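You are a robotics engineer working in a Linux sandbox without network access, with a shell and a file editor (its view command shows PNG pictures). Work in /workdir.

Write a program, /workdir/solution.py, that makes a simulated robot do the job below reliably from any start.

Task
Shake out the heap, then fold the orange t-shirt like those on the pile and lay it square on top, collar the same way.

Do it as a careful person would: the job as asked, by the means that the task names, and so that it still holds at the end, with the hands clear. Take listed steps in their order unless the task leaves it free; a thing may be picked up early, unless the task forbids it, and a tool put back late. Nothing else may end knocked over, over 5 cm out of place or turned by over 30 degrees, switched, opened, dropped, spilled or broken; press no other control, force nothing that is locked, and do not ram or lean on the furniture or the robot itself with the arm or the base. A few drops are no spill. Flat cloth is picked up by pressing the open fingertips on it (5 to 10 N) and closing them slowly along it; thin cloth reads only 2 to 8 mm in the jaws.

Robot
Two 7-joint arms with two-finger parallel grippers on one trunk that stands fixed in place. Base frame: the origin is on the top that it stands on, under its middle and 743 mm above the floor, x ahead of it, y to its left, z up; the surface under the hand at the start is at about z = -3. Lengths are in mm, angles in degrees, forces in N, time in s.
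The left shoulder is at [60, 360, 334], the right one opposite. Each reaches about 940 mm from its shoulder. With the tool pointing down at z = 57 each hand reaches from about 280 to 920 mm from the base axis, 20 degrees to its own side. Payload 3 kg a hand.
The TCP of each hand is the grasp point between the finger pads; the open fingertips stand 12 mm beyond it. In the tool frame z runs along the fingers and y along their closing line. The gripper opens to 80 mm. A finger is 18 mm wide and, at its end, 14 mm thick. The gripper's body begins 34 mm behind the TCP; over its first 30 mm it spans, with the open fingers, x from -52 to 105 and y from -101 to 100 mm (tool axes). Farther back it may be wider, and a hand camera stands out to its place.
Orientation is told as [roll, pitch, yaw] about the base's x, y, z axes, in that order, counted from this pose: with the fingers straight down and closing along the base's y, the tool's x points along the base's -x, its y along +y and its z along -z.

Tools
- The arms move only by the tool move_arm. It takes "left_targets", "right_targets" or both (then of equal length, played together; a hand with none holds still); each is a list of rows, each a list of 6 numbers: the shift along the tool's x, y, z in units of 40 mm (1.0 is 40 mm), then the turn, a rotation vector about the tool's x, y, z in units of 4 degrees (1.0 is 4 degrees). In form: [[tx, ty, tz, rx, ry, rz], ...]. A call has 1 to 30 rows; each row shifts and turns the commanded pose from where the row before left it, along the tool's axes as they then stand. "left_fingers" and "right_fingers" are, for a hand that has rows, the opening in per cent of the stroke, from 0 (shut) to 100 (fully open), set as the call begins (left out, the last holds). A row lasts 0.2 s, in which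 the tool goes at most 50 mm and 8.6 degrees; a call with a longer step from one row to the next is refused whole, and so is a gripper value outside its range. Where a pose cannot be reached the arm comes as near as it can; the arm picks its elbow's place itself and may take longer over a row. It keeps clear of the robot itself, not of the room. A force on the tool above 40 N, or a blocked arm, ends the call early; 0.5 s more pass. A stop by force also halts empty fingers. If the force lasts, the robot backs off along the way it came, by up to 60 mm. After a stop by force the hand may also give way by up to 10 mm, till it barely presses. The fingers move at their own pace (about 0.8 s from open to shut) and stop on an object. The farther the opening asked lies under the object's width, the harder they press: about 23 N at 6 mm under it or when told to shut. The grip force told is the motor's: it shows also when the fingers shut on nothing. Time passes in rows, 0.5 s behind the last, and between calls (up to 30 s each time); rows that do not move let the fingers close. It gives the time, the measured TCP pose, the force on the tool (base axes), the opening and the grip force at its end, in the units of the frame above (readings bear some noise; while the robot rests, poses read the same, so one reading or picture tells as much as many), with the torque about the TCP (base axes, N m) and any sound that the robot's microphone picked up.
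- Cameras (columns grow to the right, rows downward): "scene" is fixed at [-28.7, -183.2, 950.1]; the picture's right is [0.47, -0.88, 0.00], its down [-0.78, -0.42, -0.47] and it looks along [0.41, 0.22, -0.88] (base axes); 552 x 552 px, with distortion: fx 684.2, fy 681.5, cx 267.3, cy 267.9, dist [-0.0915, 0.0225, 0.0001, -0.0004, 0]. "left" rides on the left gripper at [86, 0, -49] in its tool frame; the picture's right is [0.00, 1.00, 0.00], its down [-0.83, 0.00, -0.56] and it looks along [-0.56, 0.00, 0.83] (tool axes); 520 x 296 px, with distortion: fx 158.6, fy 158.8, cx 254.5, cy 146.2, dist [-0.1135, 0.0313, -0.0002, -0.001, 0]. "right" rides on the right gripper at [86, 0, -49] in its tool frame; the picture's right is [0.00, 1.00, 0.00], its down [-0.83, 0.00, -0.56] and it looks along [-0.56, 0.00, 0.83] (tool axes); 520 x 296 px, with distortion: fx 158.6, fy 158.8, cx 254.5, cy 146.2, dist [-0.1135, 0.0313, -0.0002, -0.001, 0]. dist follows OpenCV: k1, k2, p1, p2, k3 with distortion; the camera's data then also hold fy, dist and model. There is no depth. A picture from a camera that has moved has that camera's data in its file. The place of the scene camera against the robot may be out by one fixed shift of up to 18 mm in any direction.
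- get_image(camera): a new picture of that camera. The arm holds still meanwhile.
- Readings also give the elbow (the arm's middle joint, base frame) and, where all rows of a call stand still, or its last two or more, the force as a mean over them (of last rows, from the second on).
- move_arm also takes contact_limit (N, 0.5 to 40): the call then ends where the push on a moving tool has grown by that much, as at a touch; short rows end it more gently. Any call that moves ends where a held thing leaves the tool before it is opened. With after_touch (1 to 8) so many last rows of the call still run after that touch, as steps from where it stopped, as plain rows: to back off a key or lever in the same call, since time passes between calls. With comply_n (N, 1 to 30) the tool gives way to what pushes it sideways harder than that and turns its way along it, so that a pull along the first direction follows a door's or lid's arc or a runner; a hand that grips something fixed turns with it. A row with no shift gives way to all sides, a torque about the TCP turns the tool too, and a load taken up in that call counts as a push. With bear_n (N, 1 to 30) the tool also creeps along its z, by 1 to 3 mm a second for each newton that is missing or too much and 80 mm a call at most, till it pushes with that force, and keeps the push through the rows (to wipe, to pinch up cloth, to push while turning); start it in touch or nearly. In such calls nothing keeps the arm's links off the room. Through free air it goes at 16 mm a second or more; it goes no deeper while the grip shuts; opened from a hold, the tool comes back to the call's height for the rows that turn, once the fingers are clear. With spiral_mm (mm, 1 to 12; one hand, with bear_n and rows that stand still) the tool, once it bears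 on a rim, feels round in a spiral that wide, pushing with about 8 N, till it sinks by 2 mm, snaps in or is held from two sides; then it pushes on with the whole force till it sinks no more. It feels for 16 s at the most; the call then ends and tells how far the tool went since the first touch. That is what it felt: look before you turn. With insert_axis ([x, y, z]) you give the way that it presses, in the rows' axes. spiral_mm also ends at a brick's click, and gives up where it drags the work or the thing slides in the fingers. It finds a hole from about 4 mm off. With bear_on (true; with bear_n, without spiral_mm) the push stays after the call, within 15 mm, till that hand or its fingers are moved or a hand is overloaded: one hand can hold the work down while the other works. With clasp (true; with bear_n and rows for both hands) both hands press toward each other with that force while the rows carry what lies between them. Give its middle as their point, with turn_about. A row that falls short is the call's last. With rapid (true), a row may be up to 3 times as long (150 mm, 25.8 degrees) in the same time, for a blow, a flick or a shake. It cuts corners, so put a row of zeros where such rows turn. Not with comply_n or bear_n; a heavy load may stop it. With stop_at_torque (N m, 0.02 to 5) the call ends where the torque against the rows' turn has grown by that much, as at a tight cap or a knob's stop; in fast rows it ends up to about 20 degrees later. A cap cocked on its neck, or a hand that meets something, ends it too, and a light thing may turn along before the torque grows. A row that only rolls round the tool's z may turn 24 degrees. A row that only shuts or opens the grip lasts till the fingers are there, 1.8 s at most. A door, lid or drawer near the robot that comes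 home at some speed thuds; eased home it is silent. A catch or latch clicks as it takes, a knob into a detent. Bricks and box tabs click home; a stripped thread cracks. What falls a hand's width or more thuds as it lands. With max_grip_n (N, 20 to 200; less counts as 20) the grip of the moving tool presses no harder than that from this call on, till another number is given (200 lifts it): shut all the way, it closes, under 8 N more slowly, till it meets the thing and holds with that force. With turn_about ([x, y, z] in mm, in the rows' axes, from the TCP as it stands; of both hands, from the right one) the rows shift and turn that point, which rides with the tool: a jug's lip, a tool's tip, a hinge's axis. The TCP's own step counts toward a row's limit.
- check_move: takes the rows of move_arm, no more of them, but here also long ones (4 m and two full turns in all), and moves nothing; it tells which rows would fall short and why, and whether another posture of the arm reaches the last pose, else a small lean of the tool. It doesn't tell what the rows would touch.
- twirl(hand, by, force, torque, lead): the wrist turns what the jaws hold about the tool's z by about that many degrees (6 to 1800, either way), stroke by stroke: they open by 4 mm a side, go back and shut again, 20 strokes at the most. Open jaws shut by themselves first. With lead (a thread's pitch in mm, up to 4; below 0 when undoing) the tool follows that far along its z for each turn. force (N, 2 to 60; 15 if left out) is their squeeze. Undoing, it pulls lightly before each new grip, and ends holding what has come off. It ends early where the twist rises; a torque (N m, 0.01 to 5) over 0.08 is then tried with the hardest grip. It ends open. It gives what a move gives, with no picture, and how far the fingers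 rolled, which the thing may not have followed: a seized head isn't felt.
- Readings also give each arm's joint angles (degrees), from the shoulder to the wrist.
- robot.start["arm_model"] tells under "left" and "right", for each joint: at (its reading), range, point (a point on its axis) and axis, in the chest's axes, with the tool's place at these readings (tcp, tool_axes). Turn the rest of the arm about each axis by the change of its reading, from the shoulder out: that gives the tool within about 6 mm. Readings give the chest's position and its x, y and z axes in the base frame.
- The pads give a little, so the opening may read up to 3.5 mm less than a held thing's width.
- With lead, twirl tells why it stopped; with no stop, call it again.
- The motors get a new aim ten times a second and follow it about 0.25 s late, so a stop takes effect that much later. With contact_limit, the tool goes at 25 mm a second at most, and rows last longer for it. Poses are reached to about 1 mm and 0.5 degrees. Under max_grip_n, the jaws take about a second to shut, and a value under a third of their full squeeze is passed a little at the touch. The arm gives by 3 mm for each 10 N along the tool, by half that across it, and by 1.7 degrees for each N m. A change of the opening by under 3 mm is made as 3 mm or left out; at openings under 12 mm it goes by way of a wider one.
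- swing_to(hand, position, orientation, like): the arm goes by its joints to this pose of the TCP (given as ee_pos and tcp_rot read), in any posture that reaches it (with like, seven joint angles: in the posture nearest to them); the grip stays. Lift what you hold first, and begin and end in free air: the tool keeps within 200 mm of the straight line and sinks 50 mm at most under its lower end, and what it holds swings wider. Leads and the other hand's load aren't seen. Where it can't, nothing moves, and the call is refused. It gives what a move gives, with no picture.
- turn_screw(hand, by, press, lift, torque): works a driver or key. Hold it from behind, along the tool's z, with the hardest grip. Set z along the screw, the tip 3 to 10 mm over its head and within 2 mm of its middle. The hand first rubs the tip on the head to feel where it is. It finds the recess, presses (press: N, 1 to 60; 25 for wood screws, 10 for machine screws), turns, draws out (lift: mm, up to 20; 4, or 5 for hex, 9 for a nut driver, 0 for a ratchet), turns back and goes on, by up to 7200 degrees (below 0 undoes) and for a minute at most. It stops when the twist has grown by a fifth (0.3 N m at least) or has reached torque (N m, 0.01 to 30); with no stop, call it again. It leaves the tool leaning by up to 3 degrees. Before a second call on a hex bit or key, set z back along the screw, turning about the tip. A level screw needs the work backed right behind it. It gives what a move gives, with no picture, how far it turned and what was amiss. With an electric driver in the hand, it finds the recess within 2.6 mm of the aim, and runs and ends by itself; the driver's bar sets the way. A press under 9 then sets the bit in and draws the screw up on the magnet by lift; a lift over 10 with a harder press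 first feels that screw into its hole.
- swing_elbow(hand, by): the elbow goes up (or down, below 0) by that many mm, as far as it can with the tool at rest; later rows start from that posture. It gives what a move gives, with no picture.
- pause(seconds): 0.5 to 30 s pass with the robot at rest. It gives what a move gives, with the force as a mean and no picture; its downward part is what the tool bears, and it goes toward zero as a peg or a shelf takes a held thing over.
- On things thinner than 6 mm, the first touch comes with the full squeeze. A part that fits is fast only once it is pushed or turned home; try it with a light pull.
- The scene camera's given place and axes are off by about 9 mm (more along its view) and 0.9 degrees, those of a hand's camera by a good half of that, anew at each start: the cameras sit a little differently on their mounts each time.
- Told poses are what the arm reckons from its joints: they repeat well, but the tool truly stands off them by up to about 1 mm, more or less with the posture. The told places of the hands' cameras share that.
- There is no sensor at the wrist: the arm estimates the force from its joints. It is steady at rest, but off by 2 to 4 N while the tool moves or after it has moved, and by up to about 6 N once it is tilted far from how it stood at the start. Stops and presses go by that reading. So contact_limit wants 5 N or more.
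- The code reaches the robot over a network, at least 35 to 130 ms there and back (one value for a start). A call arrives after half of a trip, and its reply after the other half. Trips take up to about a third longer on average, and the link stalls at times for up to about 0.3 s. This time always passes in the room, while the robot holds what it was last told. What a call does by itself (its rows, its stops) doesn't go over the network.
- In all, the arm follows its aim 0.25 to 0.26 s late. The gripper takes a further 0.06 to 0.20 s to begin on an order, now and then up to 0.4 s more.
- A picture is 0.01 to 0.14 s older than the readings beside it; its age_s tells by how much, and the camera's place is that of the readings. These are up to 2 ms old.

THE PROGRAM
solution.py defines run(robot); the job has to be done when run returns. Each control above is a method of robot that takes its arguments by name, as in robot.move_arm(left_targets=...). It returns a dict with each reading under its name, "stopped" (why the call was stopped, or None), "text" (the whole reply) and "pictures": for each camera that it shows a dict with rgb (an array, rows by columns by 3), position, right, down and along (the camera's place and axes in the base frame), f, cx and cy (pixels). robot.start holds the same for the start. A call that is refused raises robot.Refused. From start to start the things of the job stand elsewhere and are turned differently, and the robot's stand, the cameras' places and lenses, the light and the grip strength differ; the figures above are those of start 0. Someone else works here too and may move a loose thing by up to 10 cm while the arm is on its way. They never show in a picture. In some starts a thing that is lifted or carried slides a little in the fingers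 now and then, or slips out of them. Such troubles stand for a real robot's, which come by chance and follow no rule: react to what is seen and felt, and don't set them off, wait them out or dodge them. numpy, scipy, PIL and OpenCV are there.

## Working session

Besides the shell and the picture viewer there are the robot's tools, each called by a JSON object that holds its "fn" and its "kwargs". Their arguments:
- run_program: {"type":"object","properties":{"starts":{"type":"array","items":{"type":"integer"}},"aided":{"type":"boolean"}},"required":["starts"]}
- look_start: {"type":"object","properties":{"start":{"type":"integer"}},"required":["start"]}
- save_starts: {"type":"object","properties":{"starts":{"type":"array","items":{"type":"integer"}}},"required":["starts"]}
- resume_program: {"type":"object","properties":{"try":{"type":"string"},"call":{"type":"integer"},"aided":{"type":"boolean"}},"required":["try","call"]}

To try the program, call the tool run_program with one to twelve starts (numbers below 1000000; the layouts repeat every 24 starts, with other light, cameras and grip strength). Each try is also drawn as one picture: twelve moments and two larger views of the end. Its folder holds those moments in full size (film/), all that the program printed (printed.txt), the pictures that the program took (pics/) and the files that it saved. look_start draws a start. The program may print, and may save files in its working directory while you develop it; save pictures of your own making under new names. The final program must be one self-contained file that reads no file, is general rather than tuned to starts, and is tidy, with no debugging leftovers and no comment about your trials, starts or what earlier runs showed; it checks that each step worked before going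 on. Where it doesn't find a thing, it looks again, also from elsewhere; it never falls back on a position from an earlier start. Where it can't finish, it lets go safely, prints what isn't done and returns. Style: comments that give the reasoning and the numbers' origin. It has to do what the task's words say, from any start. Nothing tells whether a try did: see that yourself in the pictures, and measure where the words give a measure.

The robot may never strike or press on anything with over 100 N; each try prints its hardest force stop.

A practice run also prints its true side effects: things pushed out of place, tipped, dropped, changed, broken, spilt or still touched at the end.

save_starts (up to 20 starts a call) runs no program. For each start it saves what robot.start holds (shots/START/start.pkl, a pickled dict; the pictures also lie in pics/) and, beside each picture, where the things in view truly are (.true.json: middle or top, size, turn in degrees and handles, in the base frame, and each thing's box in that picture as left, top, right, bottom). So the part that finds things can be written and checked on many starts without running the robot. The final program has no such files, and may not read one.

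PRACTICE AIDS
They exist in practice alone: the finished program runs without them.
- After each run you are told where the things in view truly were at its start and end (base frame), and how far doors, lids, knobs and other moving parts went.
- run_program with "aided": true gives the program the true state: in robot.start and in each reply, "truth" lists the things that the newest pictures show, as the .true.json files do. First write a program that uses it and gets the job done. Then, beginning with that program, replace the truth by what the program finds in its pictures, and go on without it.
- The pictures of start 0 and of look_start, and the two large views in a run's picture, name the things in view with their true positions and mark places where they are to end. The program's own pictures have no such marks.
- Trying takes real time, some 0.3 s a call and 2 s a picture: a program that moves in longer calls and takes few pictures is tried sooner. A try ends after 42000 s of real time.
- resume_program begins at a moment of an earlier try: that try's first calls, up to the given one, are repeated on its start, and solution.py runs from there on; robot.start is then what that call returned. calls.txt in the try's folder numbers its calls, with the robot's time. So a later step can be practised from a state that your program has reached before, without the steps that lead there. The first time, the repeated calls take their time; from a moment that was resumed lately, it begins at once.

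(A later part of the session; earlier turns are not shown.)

```bash
cd /workdir && cat dev/ed.py; cat dev/hook.py; cat dev/h2.py; ls runs | tail -14; python3 dev/lg.py 049:3046 0 9999 'READY|swing |ELBOW|elbow|went wrong|Begin|eased' 200 | tail -80
```

```text
def sub(f,a,b):
    s=open(f).read(); assert a in s,(f,a); open(f,'w').write(s.replace(a,b))
def between(f,a,b,new):
    s=open(f).read(); i=s.index(a); j=s.index(b,i) if b else len(s); open(f,'w').write(s[:i]+new+s[j:])
B,A,V,S,P,J=['/workdir/src/'+n+'.py' for n in ('10_base','20_arms','30_vision','35_shirt','40_plan','50_job')]
R='/workdir/src/37_relief.py'

# ======== dev only
import os, pickle, time, traceback
_T0=time.time(); _LOG=open('log.txt','w',buffering=1); _N=[0]; _TRUTH={}
def log(*a): _LOG.write(f'[{time.time()-_T0:.0f}s] '+' '.join(map(str,a))+'\n')
def startno(): return int(os.getcwd().split('start')[-1].split('_')[0])
np.set_printoptions(precision=1,suppress=True,linewidth=200)
_play=Arms.play
def _play2(self,rows,opening=None,**o):
    try: return _play(self,rows,opening,**o)
    finally:
        r=self.reading
        who=[f.name for f in traceback.extract_stack()[:-1] if 'follow' not in f.name][-2:]
        log(f"t={r['t']}",'>'.join(who[:2]),len(next(iter(rows.values()))),opening,{k:v for k,v in o.items() if k!='rapid'} or '',(r['stopped'] or '')[:90],*[f"{h[0]}:{np.round(self.pose(h),1).tolist()} F{r[h+'_contact_force']} w{r[h+'_gripper_width']} J{np.int32(r[h+'_joint angles'][:4])}" for h in rows])
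Arms.play=_play2
_follow=Arms.follow
def _follow2(self,ways,*a,**k):
    try: return _follow(self,ways,*a,**k)
    except Trouble as e:
        log('FAIL',e,{h:np.array(w,ndmin=2)[-1] for h,w in ways.items()},self.reading['text'].replace('\n',' | ')); raise
Arms.follow=_follow2
def _picture(self,hand):
    r=self.robot.get_image(camera=hand)
    for t in r.get('truth') or []: _TRUTH['shirt' if t['name']=='orange t-shirt' else 'pile' if t['centre'][2]>15 else 'low']=t
    return r['pictures'][hand]
Job.picture=_picture
_look=Job.look
def _look2(self,*a,**k):
    _TRUTH.pop('shirt',None)
    c=_look(self,*a,**k); dump(self); return c
def dump(self):
    _N[0]+=1
    pickle.dump(dict(views=[(v.picture,vars(v.camera)) for v in self.views],cams={h:vars(c) for h,c in self.cameras.items()},table=(self.table.origin,self.table.angle),pile=(self.room.pile.origin,self.room.pile.angle),z=self.table_z,truth=dict(_TRUTH),t=self.arms.reading['t']),open(f'look{_N[0]:02d}.pkl','wb'))
    t=_TRUTH.get('shirt')
    log('LOOK',_N[0],t and (t['own_corners'],t['neck'],t['lies_open'],t['top_z']))
Job.look=_look2
def state():
    t=_TRUTH.get('shirt'); return t and t['lies_open']
_can0=Arms.can_follow
def _can(self,ways,slack=0):
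    if _can0(self,ways,slack): return True
    try: t=self.robot.check_move(**{hand+"_targets":self.rows(hand,w) for hand,w in self.in_steps(ways).items()})['text']
    except self.robot.Refused as e: t='REFUSED '+str(e)
    ok=t.startswith("every row is in reach")
    if not ok: log('CHECK',t[:300].replace('\n',' | '),{h:np.round(w).tolist() for h,w in ways.items()})
    return ok
Arms.can_follow=_can
def restore(job,f):
    d=pickle.load(open('/workdir/runs/'+f,'rb')); job.cameras={}
    for h,c in d['cams'].items(): job.cameras[h]=HandCamera.__new__(HandCamera); job.cameras[h].__dict__.update(c)
    job.table,job.table_z=Frame(*d['table']),d['z']; job.room=Room(job.table,Frame(*d['pile'])); job.touches=[d['z']+13]; _TRUTH.update(d['truth'])
_S=[0]
def snap(job,cams,name):
    for c in cams:
        _S[0]+=1; im=job.robot.get_image(camera=c)['pictures'][c]['rgb']
        cv2.imwrite(f'snap{_S[0]:02d}_{name}_{c[0]}.png',np.ascontiguousarray(np.array(im,np.uint8)[...,::-1]))
_run=run
def run(robot):
    try: _run(robot)
    except Exception as e: log(traceback.format_exc()); print('CRASH',repr(e))
def why(room,ways):
    W={hand: np.array(ways.get(hand, PARKED[hand][None]),ndmin=2) for hand in HANDS}
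    c=dict(zip('jointL mastL selfL jointR mastR selfR arms'.split(),clearances(W)))
    for h,w in ways.items():
        c['pile'+h[0]]=room.over_pile(w); c['fing'+h[0]]=room.fingers(w[:1])
        sp=norm(elbow_and_wrist(h,w)[1]-SHOULDER[h]); c['far'+h[0]]=WRIST_SPAN[1]-sp-.01; c['near'+h[0]]=sp-WRIST_SPAN[0]-.01
    return ' '.join(f'{k}@{v.argmin()}={v.min():.0f}' for k,v in sorted(c.items(),key=lambda kv:kv[1].min())[:3])

# ======== dev only: variants, logging of truth, experiments
def quad(self,tag):
    t=_TRUTH.get('shirt')
    if not t: return
    q=np.array(t['corners'])[:,:2]; neck=np.array(t['neck'][:2]); m=q.mean(0)
    f=Frame(m,angle_of(neck-m)); l=f.to_local(q); q=q[[(l@d).argmax() for d in ((-1,1),(-1,-1),(1,1),(1,-1))]]
    p=_TRUTH.get('pile'); P=Frame(p['centre'][:2],p['yaw']+90) if p else self.room.pile
    log(tag,np.int32(P.to_local(q)).tolist(),'neck',np.int32(P.to_local(neck)),'own',np.int32(P.to_local(np.array(t['own_corners'])[:,:2])).tolist(),'top',t['top_z'],'pile',np.append(*self.room.pile.offset_of(P)))
_inspect=Job.inspect
def _inspect2(self,spot):
    try: c,p,x=_inspect(self,spot)
    finally: quad(self,'QUAD')
    e=self.room.pile.to_local(c.edge); log('EXT',e.min(0),e.max(0),'size',np.ptp(p.to_local(c.edge),axis=0),'frame',np.append(*self.room.pile.offset_of(p)),[round(v) for v in x.values()]); return c,p,x
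Job.inspect=_inspect2
048_start2010
048_start2011
049_start2008
049_start3005
049_start3011
049_start3014
049_start3015
049_start3016
049_start3017
049_start3018
049_start3022
049_start3038
049_start3040
049_start3046
swing right [476 -65 430. 0. 20. 0. ] 1449 [25,1,5,99,10,95,30]
eased 0 [] ['left'] [0. 0. 0.] farl@12=80 jointL@12=80 nearl@1=90
swing right [ 400. -480. 400. 0. 0. 0.] 1454 [-18,-36,-0,142,-0,73,-19]
swing left [ 339. 81. 115 -164 0. 0. ] 1458 [33,0,11,157,-0,21,-118]
READY 39 ['left'] farl@12=79 jointL@12=79 nearl@1=92
ELBOW left [13,-50,-15,120,-11,108,-147] [-121,424,597] [-105 303 610] [ 306 442 586 -147 -0 0]
elbow 1472 [6,-48,-11,121,-9,107,-152] [-122,396,603] [ 307. 442. 586 -147 -0 0]
swing left [550 299 430. 0. 20. 0. ] 1487 [10,1,-5,99,2,98,5]
swing right [550 19 430. 0. 20. 0. ] 1490 [32,24,1,68,10,103,35]
eased 0 [] ['right','left'] [0. 0. 0.] jointR@10=23 nearl@2=26 jointL@2=26
swing right [630. -48. 115 122 0. 0. ] 1498 [27,33,1,104,-1,42,-93]
swing left [366. 369. 115 -57 13 -1] 1501 [1,-8,-1,166,-20,32,-38]
READY 33 ['right','left'] nearl@2=23 jointL@2=23 jointR@10=24
swing right [485 -32 430. 0. 20. 0. ] 1530 [26,6,7,94,10,96,33]
swing left [485 247 430. 0. 20. 0. ] 1534 [8,-8,3,111,4,96,12]
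eased -1 [] ['left','right'] [0 4 1] farr@0=25 jointR@0=25 mastL@8=35
swing left [333. 360. 115 -33 21 0. ] 1543 [5,-9,-0,165,-15,43,-15]
swing right [621. 171. 115 146 0 -0] 1547 [42,55,2,64,-2,58,-102]
READY 39 ['left','right'] farr@0=23 jointR@0=23 mastL@8=35
ELBOW left [24,-34,42,106,22,99,17] [-80,364,628] [ 58 402. 658] [ 77 -62 562 -47 0 0]
elbow 1563 [56,-24,23,107,9,95,30] [-1,394,652] [ 77 -62 562 -47 0. 0]
swing right [ 485. -125 430. 0. 20. 0. ] 1580 [28,-1,-3,104,8,96,25]
swing left [485. 154 430. 0. 20. 0. ] 1582 [32,-3,-9,106,7,96,22]
swing left [490 176 430. 0. 20. 0. ] 1585 [31,-4,-10,106,6,96,20]
swing right [ 490 -103 430. 0. 20. 0. ] 1586 [29,0,-2,101,8,96,26]
eased 0 [] ['right','left'] [0. 0. 0.] farr@0=41 jointR@0=41 fingr@0=52
swing left [509 296 117 -41 0. -4] 1590 [8,8,-0,144,7,29,-40]
swing right [692 21 117 138 0. 4] 1594 [30,51,1,71,-3,61,-106]
READY 41 ['right','left'] farr@0=40 jointR@0=40 fingr@0=52
swing right [ 453 -144 430. 0. 20. 0. ] 1613 [24,-8,0,111,8,95,24]
swing left [453 135 430. 0. 20. 0. ] 1616 [24,-7,0,110,8,94,25]
eased 0 [] ['left','right'] [0. 0 0. ] fingr@0=9 mastL@0=15 jointL@5=72
swing right [ 505 -307 430. -22. 20. 0. ] 1620 [3,-8,-0,111,8,95,24]
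swing left [168 -89 117 -42 0 4] 1622 [73,9,2,142,-7,31,40]
swing right [ 480 -219. 117 137 0. -4] 1627 [17,6,1,150,6,19,-125]
READY 13 ['left','right'] fingr@0=9 mastL@0=15 jointL@5=72
swing right [ 482 -109 430. 0. 20. 0. ] 1647 [31,-1,-4,103,8,95,26]
swing left [482 170 430. 0. 20. 0. ] 1649 [23,-5,-2,107,7,96,20]
eased 0 [] ['left','right'] [0. 0. 0.] jointL@1=22 nearl@2=45 arms@0=114
swing left [306. 132. 115 -41 0. 0. ] 1656 [41,-7,1,167,0,19,0]
swing right [543. -81. 115 138 0. 0. ] 1660 [26,21,3,125,-2,33,-106]
READY 14 ['left','right'] jointL@1=22 nearl@2=48 arms@0=114
swing left [478 253 430. 0. 20. 0. ] 1674 [11,-10,0,113,4,96,12]
swing right [478 -26 430. 0. 20. 0. ] 1678 [37,6,-3,94,11,96,33]
eased 0 [] ['left','right'] [0. 0. 0.] arms@0=24 jointR@6=46 farl@6=52
swing left [ 423 348 117 -161 -14. 4] 1684 [11,0,-11,154,13,37,-173]
swing right [ 400. -480. 400. 0. 0. 0.] 1686 [-18,-36,-0,142,-0,73,-18]
swing right [268 291 117 18 -14. -4] 1690 [75,37,-0,98,-20,42,72]
READY 24 ['left','right'] arms@0=23 jointR@6=47 farl@6=51
swing right [ 400. -480. 400. 0. 0. 0.] 1713 [-18,-36,-0,142,-0,73,-19]
swing left [513 17 200. 30. 17. 0. ] 1718 [33,16,-0,115,17,56,52]
swing right [-100. -225. 480. 135. 0. 0.] 1739 [135,-63,2,144,1,98,1]
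swing left [400. 480. 400. 0. 0. 0.] 1742 [-18,-36,-0,142,-0,73,-19]
swing right [-244 -123 280. 150. 17. 0. ] 1744 [138,-14,5,139,-1,71,-7]
eased -64 [ 0 14 3 6 30 -7 52 62 -50. 63] ['right','left'] [34 60. 70] piler@10=-12 pilel@9=-3 mastL@8=25
eased -46 [ 0 12. 6 2 21 -19 42 86 -50. 68. ] ['right','left'] [17 42 74] pilel@10=7 piler@10=31 mastL@9=36
eased -66 [ 0 11. -13 -1 21 -8 35 81 -50. 68. ] ['right','left'] [43 56 69] mastL@9=22 arms@9=29 pilel@9=29
eased -65 [ 11 26. -9 -13 47 -16 132. 63 -44 68. ] ['right','left'] [19 52 80. ] piler@10=-8 pilel@11=-3 mastL@8=23
eased -57 [ 40 20 49 -36 38 -23 200. 83 -50. 68. ] ['right','left'] [27 33 80. ] piler@10=-1 pilel@10=6 mastL@9=37
eased -59 [ 48. 47 0 -3 30 -38 127 60 -50. 68. ] ['right','left'] [42 46 80. ] piler@10=-5 pilel@11=3 mastL@8=20
eased -55 [ 12. 19 2 -2 49 -22 193 69 -37 68. ] ['right','left'] [24 51 76] piler@10=-13 pilel@11=-0 mastL@8=25
eased -43 [ 17 83 -2 2 91 -13 131. 75 -50. 68. ] ['right','left'] [34 32 80. ] piler@10=-4 pilel@9=-1 mastL@9=39
eased -157 [ 8 8 -3 -2 6 -3 131 78 -12 64] ['right','left'] [15 38 75] jointR@5=-53 pilel@9=-5 arms@10=9
eased -56 [ 31 15 31. -6 9 -17 180 96 -6 68. ] ['right','left'] [21 54 68. ] piler@11=-2 mastL@9=29 selfR@7=31
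eased -90 [ 69 64 3 178 53 -65 200. 92 -20. 68. ] ['right','left'] [45 80. 80. ] pilel@9=-17 jointR@6=-12 piler@11=-8
eased -55 [ 27 41 -15 22. 8. -29 155 86 -34 68. ] ['right','left'] [41 60 68] piler@10=-2 mastL@9=28 pilel@9=30
swing right [-100. -225. 480. 135. 0. 0.] 1768 [135,-63,2,145,2,98,1]
swing right [ 50. -150. 480. 87. 0. 0.] 1770 [89,-63,1,145,1,98,3]
swing left [525 88 121 20. 36 -4] 1773 [19,29,2,109,28,69,26]
swing right [332 16 121 21 -20 -4] 1776 [70,8,-18,148,-52,14,82]
READY -43 ['right','left'] piler@10=-32 pilel@10=-17 mastL@9=39
swing right [332 16 121 21 -20 -4] 1812 [74,8,-22,148,-52,14,82]
swing left [525 88 121 20. 36 -4] 1813 [18,29,3,110,27,69,27]
swing left [400. 480. 400. 0. 0. 0.] 1861 [-18,-36,-0,142,-0,73,-19]
swing right [-100. -225. 480. 135. 0. 0.] 1862 [135,-63,2,144,1,98,1]
swing right [-160 -121 240. 150. 17. 0. ] 1864 [133,-22,1,153,-4,64,-12]
eased 0 [] ['right'] [0. 0. 0.] fingr@0=-231 jointR@2=45 nearr@2=47
swing right [-216 -125 163 67 0. -4] 1878 [134,-11,5,159,-0,35,73]
READY 26 ['right'] fingr@0=-231 jointR@2=45 nearr@2=48
swing right [-244 -123 200. 150. 17. 0. ] 1896 [138,-6,4,145,-1,58,-5]
```

```bash
cd /workdir && cat runs/049_start3046/printed.txt | cut -c1-220; grep -n -i "block" runs/049_start3046/log.txt | cut -c1-420 | head; 
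```

```text
Stacking went wrong: stopped in row 6 (left hand): the arm was blocked (arm near the other arm); the commanded pose is now the measured one
Stacking went wrong: stopped in row 1 (left hand): the arm was blocked (arm near the other arm); the commanded pose is now the measured one
Stacking went wrong: stopped in row 3 (left hand): the arm was blocked (arm near the other arm); the commanded pose is now the measured one
Beginning anew: the folded shirt has cloth sticking out
Not done: the shirt does not lie neatly folded on the pile, as the folded shirt has cloth sticking out
491:[4216s] t=822.6 pinch>press 6 40  stopped in row 6 (left hand): the arm was blocked (arm near the other arm); the commanded  r:[530.0, -21.5, 63.5, 110.0, -17.6, -4.5] F[-0.1, 0.6, 0.3] w39.9 J[ 26  29   8 123] l:[483.6, 106.3, 63.6, 108.9, 20.7, -4.8] F[0.2, 0.5, 1.3] w39.5 J[  0  26  34 143]
492:[4216s] FAIL stopped in row 6 (left hand): the arm was blocked (arm near the other arm); the commanded pose is now the measured one {'right': array([529.7, -21.2,  31.6, 110. , -17.9,  -4.5]), 'left': array([483.3, 106.7,  31.6, 109.3,  20.5,  -4.5])} t: 822.6 | left_ee_pos: [483.6, 106.3, 63.6] | left_tcp_rot: [-4.8, 20.7, 108.9] | left_contact_force: [0.2, 0.5, 1.3] | left_ft_torque: [-0.15, -0.06, 0.01] | left
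557:[4451s] t=935.1 carry>pinch 2 0 {'max_grip_n': 20} stopped in row 1 (left hand): the arm was blocked (forearm on the other arm); the commande r:[531.5, -20.6, 13.7, 109.9, -17.6, -4.8] F[-0.2, -0.2, 0.8] w25.1 J[ 22  37  13 121] l:[483.1, 108.1, 16.7, 108.5, 19.7, -4.8] F[0.5, 1.4, 3.0] w24.7 J[  0  35  34 140]
558:[4451s] FAIL stopped in row 1 (left hand): the arm was blocked (forearm on the other arm); the commanded pose is now the measured one {'right': array([540.2, -18. ,  13.2, 109.7, -17.5,  -4.6]), 'left': array([492.5, 111.4,  15.6, 108.6,  19.8,  -4.5])} t: 935.1 | left_ee_pos: [483.1, 108.1, 16.7] | left_tcp_rot: [-4.8, 19.7, 108.5] | left_contact_force: [0.5, 1.4, 3.0] | left_ft_torque: [0.03, -0.19, 0.18] | lef
561:[4512s] t=938.0 carry>bear 12 None  stopped in row 1 (left hand): the arm was blocked (arm near the other arm); the commanded  r:[530.7, -20.6, 14.8, 110.0, -17.5, -4.8] F[0.4, -0.6, 2.0] w8.4 J[ 22  37  13 121] l:[483.1, 108.8, 18.2, 108.6, 19.9, -4.7] F[-0.4, 0.6, 3.4] w8.4 J[  0  35  34 141]
562:[4512s] FAIL stopped in row 1 (left hand): the arm was blocked (arm near the other arm); the commanded pose is now the measured one {'right': array([672. ,  27.7, 307.6, 110.2, -10.4,  -1.2]), 'left': array([624.5, 160.4, 307.6, 109.5,  22.2,   3.1])} t: 938.0 | left_ee_pos: [483.1, 108.8, 18.2] | left_tcp_rot: [-4.7, 19.9, 108.6] | left_contact_force: [-0.4, 0.6, 3.4] | left_ft_torque: [-0.01, -0.13, 0.08] | lef
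623:[4661s] t=1047.4 pinch>press 6 40  stopped in row 3 (left hand): the arm was blocked (arm near the other arm); the commanded  r:[529.8, -19.7, 98.6, 111.4, -20.0, -4.7] F[0.1, -0.9, -2.1] w47.9 J[ 27  25   7 124] l:[484.2, 106.9, 99.5, 112.3, 23.8, -4.3] F[0.0, -0.1, 1.3] w63.8 J[ -4  20  41 144]
624:[4661s] FAIL stopped in row 3 (left hand): the arm was blocked (arm near the other arm); the commanded pose is now the measured one {'right': array([529.7, -19.9,  31.6, 111.3, -20.1,  -4.5]), 'left': array([483.8, 108.1,  31.6, 112.1,  23.8,  -4.5])} t: 1047.4 | left_ee_pos: [484.2, 106.9, 99.5] | left_tcp_rot: [-4.3, 23.8, 112.3] | left_contact_force: [0.0, -0.1, 1.3] | left_ft_torque: [0.21, -0.06, 0.22] | lef
665:[4736s] t=1114.0 carry>rehearse 3 None  stopped in row 2 (left hand): the arm was blocked (arm near the other arm); the commanded  r:[529.4, -20.2, 108.9, 111.1, -20.2, -4.8] F[-1.0, -0.3, -0.7] w80.2 J[ 27  23   7 125] l:[483.4, 106.9, 109.2, 112.2, 24.2, -4.6] F[0.7, -0.8, 1.3] w79.8 J[ -5  18  41 144]
666:[4736s] FAIL stopped in row 2 (left hand): the arm was blocked (arm near the other arm); the commanded pose is now the measured one {'right': array([529.9, -20.8,  56.6, 111.1, -20. ,  -4.5]), 'left': array([483.7, 107.1,  56.6, 112.3,  24.2,  -4.5])} t: 1114.0 | left_ee_pos: [483.4, 106.9, 109.2] | left_tcp_rot: [-4.6, 24.2, 112.2] | left_contact_force: [0.7, -0.8, 1.3] | left_ft_torque: [0.2, -0.02, 0.03] | lef
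```

```bash
cd /workdir && sed -n 440,492p runs/049_start3046/log.txt | cut -c1-260 | sed 's/F\[[^]]*\]//g; s/  */ /g'; echo ....; sed -n 495,556p runs/049_start3046/log.txt | grep -E "swing|READY|elbow|ELBOW" | cut -c1-200 | sed 's/  */ /g'
```

```text
[4114s] t=733.2 inspect>scan 4 80 l:[487.6, 105.2, 200.4, 60.0, 16.8, 0.0] w79.8 J[ 19 3 7 135]
[4116s] t=734.9 inspect>scan 5 80 l:[569.3, 58.4, 199.3, 60.0, 16.9, 0.0] w79.8 J[ 20 17 6 116]
[4118s] t=736.6 inspect>scan 5 80 l:[653.1, 11.3, 200.3, 60.0, 17.3, 0.3] w79.8 J[21 33 5 91]
[4120s] t=738.1 inspect>scan 4 80 l:[693.2, 84.6, 200.0, 60.1, 17.0, -0.4] w79.8 J[16 34 4 89]
[4122s] t=739.6 inspect>scan 4 80 l:[737.5, 158.6, 199.5, 60.2, 17.2, 0.3] w79.8 J[11 39 2 80]
[4124s] LOOK 23 None
[4124s] EXT [558.9 281.7] [837.2 549.7] size [231.7 200.9] frame [710.3 428.6 34.4] [-15, -7, -2, 3, -22]
[4124s] FAULTS {" pile's size": -15, 'sticking out': -7, 'has a lump': -2, 's not smooth': 3, 'n the middle': -22}
[4130s] swing right [-100. -225. 480. 135. 0. 0.] 746.1 [135.6, -63.7, 2.1, 145.1, 1.9, 98.5, 1.8] None
[4132s] swing left [400. 480. 400. 0. 0. 0.] 749.0 [-18.5, -36.1, -0.9, 142.7, -0.4, 73.3, -19.2] None
[4134s] swing right [-241.7 -123.4 280. 150. 17. 0. ] 751.2 [137.5, -14.7, 5.2, 140.4, -1.0, 71.3, -7.2] None
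[4135s] t=752.6 view>stay 1 80 r:[-241.5, -123.6, 279.6, 150.0, 17.1, 0.0] w80.2 J[137 -14 5 140]
[4136s] pile (array([-2.6, -0.8]), -0.12491791705377864)
[4137s] eased -65 [ 5.8 3.7 -7.5 3.4 50.2 -9. 1. 79.5 -50. 0. ] ['right', 'left'] [52. 80. 65.6] pilel@10=-53 mastL@11=-14 selfR@7=13
[4139s] eased -21 [ 13.9 18.2 -19.8 14.4 57.9 -56.2 23.9 22.8 -50. 66.2] ['right', 'left'] [21.5 26. 76.1] pilel@11=-1 mastL@11=11 jointL@6=15
[4140s] eased -144 [ 39.3 -63. -33.6 -24.1 53.5 48.9 30. 105.6 50. 29.1] ['right', 'left'] [80. 79.5 79.1] nearr@7=-74 jointR@7=-74 selfR@7=-50
[4142s] eased -29 [ -6.2 95. 58.6 20.3 47. -11.9 88.9 46. -50. 66.9] ['right', 'left'] [38. 53.2 80. ] mastL@11=-8 pilel@11=-2 arms@8=14
[4144s] eased -42 [ 31.9 -14. -1.2 16.9 25.4 -26.2 146.2 87.3 -50. 52. ] ['right', 'left'] [45.1 42.7 79. ] pilel@10=-19 mastL@10=7 jointL@10=7
[4145s] eased -109 [ 13.3 27.2 35.8 16.5 41. -4.3 130. 180. 45.8 68. ] ['right', 'left'] [80. 67.3 80. ] piler@10=-49 jointR@11=-40 arms@7=-30
[4146s] eased -38 [ 42.5 72.9 6.9 50.3 64.5 -26.1 174.8 35. 5.9 64.6] ['right', 'left'] [34.7 48.8 76.3] pilel@11=-6 jointR@6=4 selfR@5=11
[4148s] eased -21 [ 6.4 57.6 -44.5 -2.9 48.3 -52.7 109. 26.5 -30. 66.9] ['right', 'left'] [19.4 29.1 75.1] pilel@9=-0 mastL@11=12 jointR@11=15
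[4149s] eased -130 [ 16.7 42.9 21.4 -2.6 46.9 24.7 192.2 180. 46.9 68. ] ['right', 'left'] [80. 65.2 80. ] jointR@6=-49 piler@10=-44 arms@8=-42
[4150s] eased -26 [104. -48.6 25.9 104.8 48.9 -72.8 171. 135.3 50. 45. ] ['right', 'left'] [32.1 52.2 63.5] piler@10=-1 pilel@9=2 selfR@7=13
[4151s] eased -56 [ 35.3 48.2 9.1 39.3 45.5 -20.6 156.5 136.1 28.9 42.2] ['right', 'left'] [54.6 62.9 72.9] jointR@5=-12 pilel@9=-1 piler@10=4
[4152s] eased -130 [-77.1 294.1 6.9 63. 31.9 -23.5 133.9 180. 50. 68. ] ['right', 'left'] [80. 68.4 79.5] piler@10=-81 jointR@11=-75 arms@5=-28
[4167s] swing right [-100. -225. 480. 135. 0. 0.] 771.5 [135.1, -63.9, 2.4, 145.2, 2.1, 98.4, 1.7] None
[4169s] swing right [ 50. -150. 480. 87. 0. 0.] 773.6 [89.8, -63.6, 1.4, 145.1, 1.3, 98.2, 3.6] None
[4172s] swing right [541.7 -54.1 121.6 110. -17.9 -4.5] 777.0 [26.3, 21.1, 4.6, 126.4, 32.6, 28.7, -107.0] None
[4175s] swing left [471.4 139.6 121.6 109.3 20.5 -4.5] 780.3 [4.8, 9.6, 28.8, 149.4, 56.7, 5.2, 86.7] None
[4176s] t=781.4 approach>thread 2 None r:[528.9, -21.6, 122.2, 109.9, -17.9, -4.8] w80.2 J[ 28 21 5 126] l:[483.8, 106.7, 120.8, 109.2, 20.2, -4.5] w79.8 J[ 11 12 23 146]
[4178s] t=782.6 carry>rehearse 3 None r:[529.8, -20.7, 55.7, 110.0, -18.0, -4.5] w80.2 J[ 26 31 8 123] l:[482.7, 106.7, 57.3, 109.8, 20.8, -4.2] w79.8 J[ 0 27 35 143]
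[4180s] t=784.5 rehearse>thread 6 None r:[652.8, 21.2, 175.6, 110.3, -15.3, 0.3] w80.2 J[29 36 0 90] l:[605.8, 152.9, 175.8, 109.4, 18.2, 1.2] w79.8 J[ 9 15 9 126]
[4181s] t=786.2 rehearse>thread 5 None r:[670.9, 26.9, 307.7, 109.8, -10.7, -0.8] w80.2 J[30 31 -1 78] l:[622.0, 160.1, 307.1, 109.3, 21.3, 3.1] w79.8 J[ 7 5 7 118]
[4185s] t=790.1 rehearse>thread 16 None r:[249.1, -192.6, 317.1, 77.3, 1.0, -3.7] w80.2 J[ 37 -59 6 168] l:[280.0, -54.0, 319.2, 77.7, 28.3, 8.4] w79.8 J[ 28 -19 25 142]
[4188s] t=793.1 rehearse>thread 10 None r:[-27.5, -156.1, 334.1, 28.9, 0.1, -7.0] w80.2 J[ 53 -84 42 160] l:[96.2, -88.4, 331.8, 25.8, 30.2, 13.9] w79.8 J[ 40 -13 30 132]
[4190s] t=795.4 rehearse>thread 8 None r:[-68.0, -236.2, 319.6, 70.9, -6.6, -12.7] w80.2 J[ 96 -87 39 167] l:[-22.3, -104.3, 319.2, 57.5, 31.2, 33.7] w79.8 J[ 46 -13 37 137]
[4192s] t=796.7 rehearse>thread 3 None r:[-68.5, -237.5, 263.0, 68.5, -7.3, -27.0] w80.2 J[ 94 -78 55 167] l:[-24.1, -103.2, 262.0, 60.2, 25.2, 42.7] w79.8 J[ 45 -1 39 135]
[4193s] t=798.2 rehearse>thread 4 None r:[-150.5, -219.6, 183.7, 70.3, -10.7, -20.6] w80.2 J[ 90 -69 76 164] l:[-104.6, -85.4, 183.6, 59.7, 17.7, 57.5] w79.8 J[ 51 18 41 132]
[4195s] t=799.9 rehearse>thread 5 None r:[-251.4, -196.5, 83.8, 71.0, -13.1, -12.4] w80.2 J[ 72 -66 101 151] l:[-169.2, -90.1, 125.3, 50.4, 23.9, 59.5] w79.8 J[ 59 34 41 124]
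[4196s] t=800.9 retrace>thread 1 None r:[-250.9, -197.4, 83.9, 71.1, -12.7, -12.6] w80.2 J[ 72 -66 101 151] l:[-169.2, -90.1, 126.5, 50.5, 23.9, 59.5] w79.8 J[ 59 34 41 124]
[4198s] t=802.6 retrace>thread 5 None r:[-150.6, -219.0, 183.1, 70.1, -10.7, -20.1] w80.2 J[ 90 -69 76 164] l:[-105.8, -86.1, 183.3, 59.7, 18.0, 57.5] w79.8 J[ 51 18 42 132]
[4199s] t=804.1 retrace>thread 4 None r:[-68.7, -237.4, 262.7, 68.6, -7.3, -26.4] w80.2 J[ 95 -78 55 168] l:[-23.6, -103.5, 263.5, 60.1, 24.7, 42.2] w79.8 J[ 44 -1 39 135]
[4201s] t=805.4 retrace>thread 3 None r:[-68.3, -237.0, 320.3, 71.0, -6.9, -13.1] w80.2 J[ 97 -87 39 167] l:[-22.8, -103.2, 318.7, 57.3, 31.2, 34.0] w79.8 J[ 45 -13 38 137]
[4203s] t=807.7 retrace>thread 8 None r:[-28.0, -155.3, 331.4, 28.4, 0.0, -7.4] w80.2 J[ 69 -72 35 162] l:[96.3, -89.0, 332.1, 25.5, 30.5, 13.5] w79.8 J[ 39 -13 31 132]
[4205s] t=810.4 retrace>thread 10 None r:[248.1, -189.7, 320.5, 77.7, 1.1, -3.2] w80.2 J[ 57 -60 -12 166] l:[279.3, -53.4, 320.3, 77.9, 28.0, 8.4] w79.8 J[ 27 -19 26 142]
[4208s] t=814.3 retrace>thread 16 None r:[673.1, 25.9, 308.4, 109.9, -10.5, -0.9] w80.2 J[ 52 35 -32 76] l:[624.9, 160.0, 307.7, 109.3, 21.2, 3.6] w79.8 J[ 5 6 10 117]
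[4208s] READY -21 ['right', 'left'] pilel@11=-34 mastL@11=8 nearr@7=10
[4210s] swing left [524. 309.7 180. 131.3 20.5 -4.5] 816.1 [2.3, -2.1, 6.8, 152.2, 42.5, 14.4, 101.2] None
[4212s] swing right [541.7 -54.1 121.6 110. -17.9 -4.5] 818.3 [25.7, 20.9, 5.3, 126.8, 32.9, 28.1, -107.3] None
[4213s] swing left [471.4 139.6 121.6 109.3 20.5 -4.5] 819.9 [5.3, 9.6, 28.1, 149.5, 55.6, 5.3, 88.0] None
[4214s] t=821.0 approach>thread 2 None r:[529.8, -21.2, 121.2, 109.9, -17.9, -4.5] w80.2 J[ 28 21 6 125] l:[483.3, 107.1, 121.9, 109.2, 20.5, -4.3] w79.8 J[ 11 12 23 146]
[4216s] t=822.6 pinch>press 6 40 stopped in row 6 (left hand): the arm was blocked (arm near the other arm); the commanded r:[530.0, -21.5, 63.5, 110.0, -17.6, -4.5] w39.9 J[ 26 29 8 123] l:[483.6, 106.3, 63.6, 108.9, 20.7, -4.8] F[0.2, 
[4216s] FAIL stopped in row 6 (left hand): the arm was blocked (arm near the other arm); the commanded pose is now the measured one {'right': array([529.7, -21.2, 31.6, 110. , -17.9, -4.5]), 'left': array([483.3, 106.7, 31.6, 109.3, 20.5, -4.5])} t: 822.6
....
[4219s] swing right [ 622.9 -222.3 180. 87.9 -17.5 -4.4] 826.4 [7.6, 14.7, 4.0, 125.9, 27.6, 33.9, -98.2] None
[4221s] swing right [ 400. -480. 400. 0. 0. 0.] 829.1 [-18.6, -36.0, -0.7, 142.7, -0.5, 73.3, -19.0] None
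[4223s] swing left [645.8 139.9 200. 60. 17. 0. ] 831.1 [15.9, 23.9, 0.9, 105.5, 19.4, 56.2, 64.7] None
[4247s] swing right [-100. -225. 480. 135. 0. 0.] 851.4 [135.4, -63.7, 2.2, 145.1, 1.9, 98.5, 1.8] None
[4250s] swing left [400. 480. 400. 0. 0. 0.] 854.5 [-18.6, -36.0, -0.9, 142.7, -0.4, 73.3, -18.9] None
[4251s] swing right [-244.4 -123.6 280. 150. 17. 0. ] 856.7 [137.8, -14.3, 5.0, 140.0, -0.9, 71.3, -7.1] None
[4281s] swing right [-100. -225. 480. 135. 0. 0.] 875.3 [135.3, -63.6, 2.3, 145.0, 2.1, 98.6, 1.8] None
[4283s] swing right [ 50. -150. 480. 87. 0. 0.] 877.4 [89.8, -63.6, 1.5, 145.1, 1.3, 98.2, 3.9] None
[4286s] swing right [541.8 -53.5 121.6 109.7 -17.8 -4.5] 880.9 [27.0, 21.1, 4.0, 126.5, 33.1, 28.7, -107.0] None
[4288s] swing left [472.3 140.4 121.6 108.4 19.9 -4.5] 884.3 [4.6, 9.6, 28.3, 149.7, 52.2, 5.4, 89.7] None
[4320s] READY -21 ['right', 'left'] pilel@11=-34 mastL@11=8 nearr@7=11
[4322s] swing left [524.6 310.9 180. 130.4 19.9 -4.5] 921.7 [0.7, -2.0, 8.0, 152.0, 40.5, 15.2, 101.8] None
[4324s] swing right [541.8 -53.5 121.6 109.7 -17.8 -4.5] 923.9 [25.5, 21.0, 5.4, 126.7, 32.9, 28.3, -107.1] None
[4325s] swing left [472.3 140.4 121.6 108.4 19.9 -4.5] 925.3 [4.6, 9.7, 28.4, 149.6, 52.0, 5.3, 89.7] None
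```

```bash
cd /workdir && bash dev/build.sh >/dev/null; cat > dev/t66.py <<'E'
import sys,re,glob,pickle; sys.path.insert(0,'dev')
from sol import *
np.set_printoptions(precision=1,suppress=True,linewidth=200)
s=pickle.load(open(glob.glob('shots/*/start.pkl')[0],'rb'))
m=s['arm_model']
print([j['range'] for j in m['left']['joints']] if 'joints' in m['left'] else m['left'].keys())
rows=[]
for f in glob.glob('runs/04[89]_*/log.txt'):
    for l in open(f):
        g=re.search(r'swing (\w+) \[([^\]]*)\] [\d.]+ \[([^\]]*)\]',l)
        if g:
            h=g[1]; p=np.array(g[2].split(),float); J=np.array(g[3].split(','),float)
            q=posture(h,p); rows.append((q[5],q[4],J[5],J[4],J[2],J[3],q[3]))
rows=np.array(rows); rows=rows[np.argsort(rows[:,0])]
print(len(rows)); print(np.percentile(rows[:,0],(0.5,1,2,5,10)))
print(rows[:120:4])
E
python3 dev/t66.py
```

```text
dict_keys(['at', 'range', 'point', 'axis', 'slides', 'tcp', 'tool_axes'])
4190
[ 0.2  7.5 13.8 21.3 26.1]
[[ -8.3 -34.6   8.  -91.7 -28.7 133.7 142.1]
 [ -4.9  25.5   2.1  71.2  41.8 147.9 154.3]
 [ -3.7  -3.7  -3.4 -16.9 -18.5 160.2 160.7]
 [ -2.3 -22.2   0.2 -46.2 -30.5 139.4 141.9]
 [ -1.8  17.7   4.1  64.1  37.7 158.4 163.8]
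 [  0.2  23.3   5.3  55.6  28.1 149.5 153.1]
 [  1.5 -10.1   3.8 -41.   -9.6 161.4 163.8]
 [  2.7 -31.3   8.9 -53.  -22.2 135.  137.7]
 [  4.5 -21.9   7.5 -39.3 -16.8 142.4 144. ]
 [  6.6  18.1  10.2  41.1   0.4 163.2 165.2]
 [  7.  -32.4  14.8 -52.9 -18.1 148.1 150.9]
 [  8.  -16.2   9.1 -23.6  -9.9 138.2 138.7]
 [  8.2   1.3   7.8   1.5   1.5 127.3 127.3]
 [  8.9   3.3   8.9   4.3  -2.  169.9 169.9]
 [ 10.1  -0.   10.2  -0.7   0.6 128.1 128.1]
 [ 10.2   2.1  10.5   2.    1.1 130.  130. ]
 [ 10.7  22.2  13.3  32.8 -11.9 168.9 169.9]
 [ 11.3 -18.5  12.7 -25.   -6.8 131.4 131.9]
 [ 11.5 -17.9  13.  -22.7  -5.8 123.9 124.4]
 [ 11.8 -16.8  12.6 -21.   -5.2 122.7 122.9]
 [ 12.4  26.   16.9  41.1   3.5 164.8 166.5]
 [ 13.9 -23.8  16.9 -29.4  -5.6 128.8 129.7]
 [ 14.4  -5.5  14.6  -7.4  -0.4 119.3 119.4]
 [ 14.6   7.2  14.9  12.1   1.9 169.7 169.7]
 [ 14.9   7.   15.1  12.9   3.6 169.6 169.6]
 [ 15.2   1.8  15.    2.1  -2.8 166.2 166.1]
 [ 16.2   6.4  16.5   6.7   1.1 114.1 114.3]
 [ 16.4  -9.9  16.7 -11.4  -1.  114.9 115. ]
 [ 16.9 -33.3  22.3 -38.6  -5.3 139.7 140.9]
 [ 17.4   6.8  17.7  10.7   5.2 164.3 164.4]]
```

```bash
cd /workdir && cat runs/049_start3011/printed.txt | cut -c1-200; grep -E "rehearse|carry>|READY -|FAIL|elbow " runs/049_start3011/log.txt | sed 's/F\[[^]]*\]//g; s/\.[0-9]//g; s/, /,/g; s/  */ /g; s/^\[[0-9]*s\] //' | cut -c1-170 | tail -75
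```

```text
Beginning anew: the folded shirt doesn't show its collar in the middle
Stacking went wrong: the arms are in each other's way
Not done: the shirt does not lie neatly folded on the pile, as the folded shirt is not of the pile's size
elbow 141 [-0,-51,-7,126,-6,104,-127] [-135,371,595] [ 297 430 566. -120 -0 0] None
READY -1 ['left','right'] jointL@0=16 nearl@0=36 selfL@0=60
t=395 carry>rehearse 3 None r:[409,44,60,190,17,4] w80 J[ 56 25 -8 132] l:[543,69,60,-169,-19,4] w80 J[ 26 33 1 113]
t=397 rehearse>thread 6 None r:[429,-83,180,190,17,0] w80 J[ 42 -2 -7 153] l:[567,-60,178,-170,-16,-0] w80 J[34 35 2 88]
t=399 rehearse>thread 5 None r:[434,-103,310,190,16,0] w80 J[ 44 -21 -8 148] l:[573,-78,311,-170,-17,0] w80 J[35 32 2 74]
t=401 rehearse>thread 9 None r:[180,-152,373,190,17,2] w80 J[ 58 -70 10 166] l:[318,-125,374,-168,-17,0] w80 J[ 44 2 12 109]
t=404 rehearse>thread 9 None r:[-48,-201,435,197,17,1] w80 J[ 75 -83 32 150] l:[87,-159,436,-164,-19,1] w80 J[ 54 -11 24 116]
t=405 rehearse>thread 6 None r:[-179,-243,373,197,12,8] w80 J[ 77 -81 49 144] l:[-48,-194,373,-171,-29,11] w80 J[ 62 -8 32 126]
t=407 rehearse>thread 6 None r:[-179,-242,267,197,13,20] w80 J[ 75 -76 64 150] l:[-47,-194,265,-199,-32,25] w80 J[ 63 3 31 130]
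t=411 rehearse>thread 12 None r:[-216,-168,186,200,14,4] w80 J[ 71 -80 81 151] l:[-84,-117,188,-156,-41,-29] w80 J[ 67 14 26 128]
t=412 rehearse>thread 5 None r:[-260,-75,87,200,15,6] w80 J[ 46 -81 98 134] l:[-123,-52,113,-168,-31,-48] w80 J[ 75 30 25 120]
READY -16 ['right','left'] pilel@9=-19 piler@10=10 arms@7=11
t=442 carry>pinch 2 0 {'max_grip_n': 20} r:[410,36,18,190,17,4] w10 J[ 58 32 -11 130] l:[545,59,17,-169,-18,4] w9 J[ 26 39 2 110]
t=448 carry>bear 12 None r:[432,-103,307,189,17,0] w7 J[ 44 -21 -8 149] l:[570,-79,307,-170,-17,-0] w6 J[34 31 3 75]
t=450 carry>thread 9 None r:[180,-152,374,191,17,2] w7 J[ 60 -70 9 165] l:[318,-124,373,-168,-17,0] w6 J[ 43 2 13 109]
t=453 carry>thread 9 None r:[-46,-201,435,197,17,1] w7 J[ 76 -82 31 150] l:[87,-159,435,-163,-19,1] w6 J[ 57 -10 21 116]
t=455 carry>thread 6 None r:[-179,-244,373,198,13,7] w7 J[ 79 -81 49 144] l:[-47,-193,372,-172,-29,11] w6 J[ 65 -7 29 126]
t=458 carry>thread 7 None r:[-180,-243,266,197,13,20] w6 J[ 76 -75 64 151] l:[-48,-194,265,-198,-32,24] w6 J[ 66 3 28 130]
t=461 carry>thread 12 None r:[-216,-167,188,200,15,4] w6 J[ 71 -79 80 151] l:[-83,-119,188,-157,-41,-29] w5 J[ 65 14 27 128]
t=463 carry>thread 9 None r:[-260,-75,87,200,15,6] w6 J[ 46 -79 99 135] l:[-124,-51,112,-169,-31,-47] w5 J[ 75 29 25 120]
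t=464 carry>thread 3 None r:[-273,-46,64,200,17,15] w7 J[ 34 -79 102 123] l:[-142,-59,113,-167,-45,-44] w5 J[ 70 31 29 123]
t=469 carry>release 9 32 r:[-302,-10,110,200,17,14] w32 J[-16 -25 154 120] l:[-129,-74,142,-166,-44,-44] w31 J[ 69 28 29 121]
FAIL stopped in row 1 (left hand): the arm was blocked (arm near the other arm); the commanded pose is now the measured one {'right': array([-216,-167, 187, 200, 14, 3]),
t=1065 carry>rehearse 3 None r:[411,-37,59,45,-20,-4] w80 J[ 64 24 -26 148] l:[505,60,59,45,25,-4] w79 J[ 19 28 10 125]
t=1067 rehearse>thread 6 None r:[502,-129,178,46,-20,-0] w80 J[-42 6 69 149] l:[600,-27,178,46,21,0] w79 J[26 33 4 94]
t=1069 rehearse>thread 5 None r:[516,-143,310,45,-19,-1] w80 J[-35 -24 58 140] l:[614,-41,309,46,24,0] w79 J[25 29 5 81]
t=1072 rehearse>thread 12 None r:[185,-164,375,22,-14,-15] w80 J[ 15 -87 40 161] l:[313,-102,377,26,27,-0] w79 J[ 35 -2 16 116]
t=1074 rehearse>thread 9 None r:[-41,-210,442,33,-13,-12] w80 J[ 62 -85 34 146] l:[81,-139,441,30,27,-2] w79 J[ 48 -21 27 126]
t=1076 rehearse>thread 7 None r:[-175,-230,377,33,3,-32] w80 J[ 58 -73 54 135] l:[-45,-176,376,18,61,-22] w79 J[ 63 -15 29 139]
t=1079 rehearse>thread 8 None r:[-176,-229,265,29,2,-40] w80 J[ 56 -75 70 142] l:[-46,-177,265,52,55,9] w79 J[ 63 -2 33 139]
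t=1082 rehearse>thread 12 None r:[-216,-155,186,34,-4,-19] w80 J[ 56 -81 80 144] l:[-86,-102,186,65,20,70] w79 J[ 58 24 28 125]
t=1084 rehearse>thread 6 None r:[-266,-66,85,32,-4,-18] w80 J[ 37 -81 97 128] l:[-133,-59,129,36,20,61] w79 J[ 68 31 29 120]
READY -24 ['right','left'] pilel@9=-25 piler@10=11 mastL@11=24
t=1114 carry>pinch 2 0 {'max_grip_n': 20} r:[418,-44,21,46,-20,-4] w10 J[ 62 32 -25 146] l:[512,53,16,46,25,-4] w12 J[ 21 35 8 120]
t=1119 carry>bear 12 None r:[517,-143,308,46,-19,-1] w4 J[-95 25 119 142] l:[615,-43,306,46,23,0] w6 J[28 30 2 80]
elbow 1120 [-115,16,139,143,-10,31,-14] [95,-412,654] [ 517 -143 308 46. -19 -1] None
t=1123 carry>thread 12 None r:[186,-164,376,23,-14,-15] w4 J[-71 69 158 158] l:[311,-102,376,26,26,-0] w6 J[ 39 -3 13 116]
elbow 1125 [-80,66,163,159,-33,95,72] [125,-609,534] [ 186 -164. 376 23. -14 -15] None
t=1210 carry>rehearse 3 None r:[411,-49,59,50,-18,-4] w80 J[ 50 21 -10 151] l:[498,54,58,-129,-18,4] w80 J[ 24 26 8 128]
t=1212 rehearse>thread 6 None r:[509,-136,178,49,-17,0] w80 J[-30 5 56 147] l:[600,-27,178,-129,-17,-0] w80 J[30 31 2 97]
t=1213 rehearse>thread 5 None r:[525,-148,310,50,-16,-1] w80 J[-28 -17 50 138] l:[615,-39,310,-129,-17,0] w80 J[29 26 2 84]
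elbow 1215 [-17,-14,40,138,25,39,-45] [59,-303,656] [ 525 -148 309 50 -16 -1. ] None
t=1219 rehearse>thread 12 None r:[191,-171,386,31,-9,-22] w80 J[ 11 -85 41 158] l:[308,-91,387,-145,-21,-0] w80 J[ 41 -7 12 119]
t=1221 rehearse>thread 9 None r:[-39,-207,463,32,-11,-19] w80 J[ 51 -84 35 140] l:[82,-135,464,-155,-28,-0] w80 J[ 52 -17 21 120]
t=1224 rehearse>thread 9 None r:[-134,-278,388,42,19,-12] w80 J[ 65 -86 35 150] l:[-21,-195,387,-173,-55,37] w80 J[ 66 -14 26 137]
t=1226 rehearse>thread 7 None r:[-134,-277,265,32,46,-43] w80 J[ 73 -38 50 158] l:[-20,-195,265,-150,-73,10] w80 J[ 63 3 23 139]
t=1230 rehearse>thread 15 None r:[-191,-217,186,51,0,-31] w80 J[ 71 -49 78 149] l:[-78,-133,186,-111,-37,-61] w80 J[ 66 18 21 129]
t=1232 rehearse>thread 5 None r:[-261,-140,86,44,5,-22] w80 J[ 39 -47 106 138] l:[-133,-102,129,-136,-41,-56] w80 J[ 71 29 23 123]
READY -59 ['right','left'] piler@10=-23 pilel@11=-15 arms@7=21
t=1262 carry>pinch 2 0 {'max_grip_n': 20} r:[419,-56,20,50,-17,-4] w5 J[ 47 29 -8 148] l:[507,48,16,-129,-18,4] w6 J[ 24 34 9 124]
t=1266 carry>bear 12 None r:[525,-148,308,50,-16,-1] w5 J[-31 -18 53 138] l:[616,-40,308,-129,-17,0] w6 J[30 27 1 84]
elbow 1267 [-23,-15,46,138,28,40,-47] [56,-293,654] [ 525 -148 308 50 -16 -0] None
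t=1271 carry>thread 12 None r:[191,-173,387,31,-9,-22] w4 J[ 11 -85 41 158] l:[307,-92,388,-145,-21,-1] w6 J[ 40 -7 13 119]
t=1274 carry>thread 9 None r:[-39,-208,463,32,-11,-18] w4 J[ 51 -84 35 140] l:[81,-135,463,-155,-28,-0] w6 J[ 53 -17 21 120]
t=1276 carry>thread 9 None r:[-133,-277,388,42,19,-13] w4 J[ 65 -86 35 150] l:[-21,-195,387,-174,-55,37] w6 J[ 67 -13 24 137]
t=1279 carry>thread 8 None r:[-134,-277,265,32,45,-43] w4 J[ 72 -39 50 158] l:[-20,-196,265,-151,-73,11] w5 J[ 65 3 22 139]
t=1283 carry>thread 15 None r:[-192,-217,185,52,0,-31] w4 J[ 71 -49 78 149] l:[-76,-132,186,-111,-37,-61] w5 J[ 64 18 22 129]
t=1285 carry>thread 9 None r:[-260,-140,86,44,5,-22] w4 J[ 39 -48 105 138] l:[-133,-102,130,-135,-41,-56] w5 J[ 72 29 22 123]
t=1287 carry>thread 3 None r:[-283,-117,62,43,-5,-25] w4 J[ 34 -56 111 128] l:[-160,-122,130,-139,-55,-52] w5 J[ 66 34 31 121]
t=1291 carry>release 9 32 r:[-318,-84,110,44,-4,-21] w31 J[ 33 -54 106 123] l:[-130,-135,155,-141,-56,-50] w31 J[ 46 39 48 121]
```

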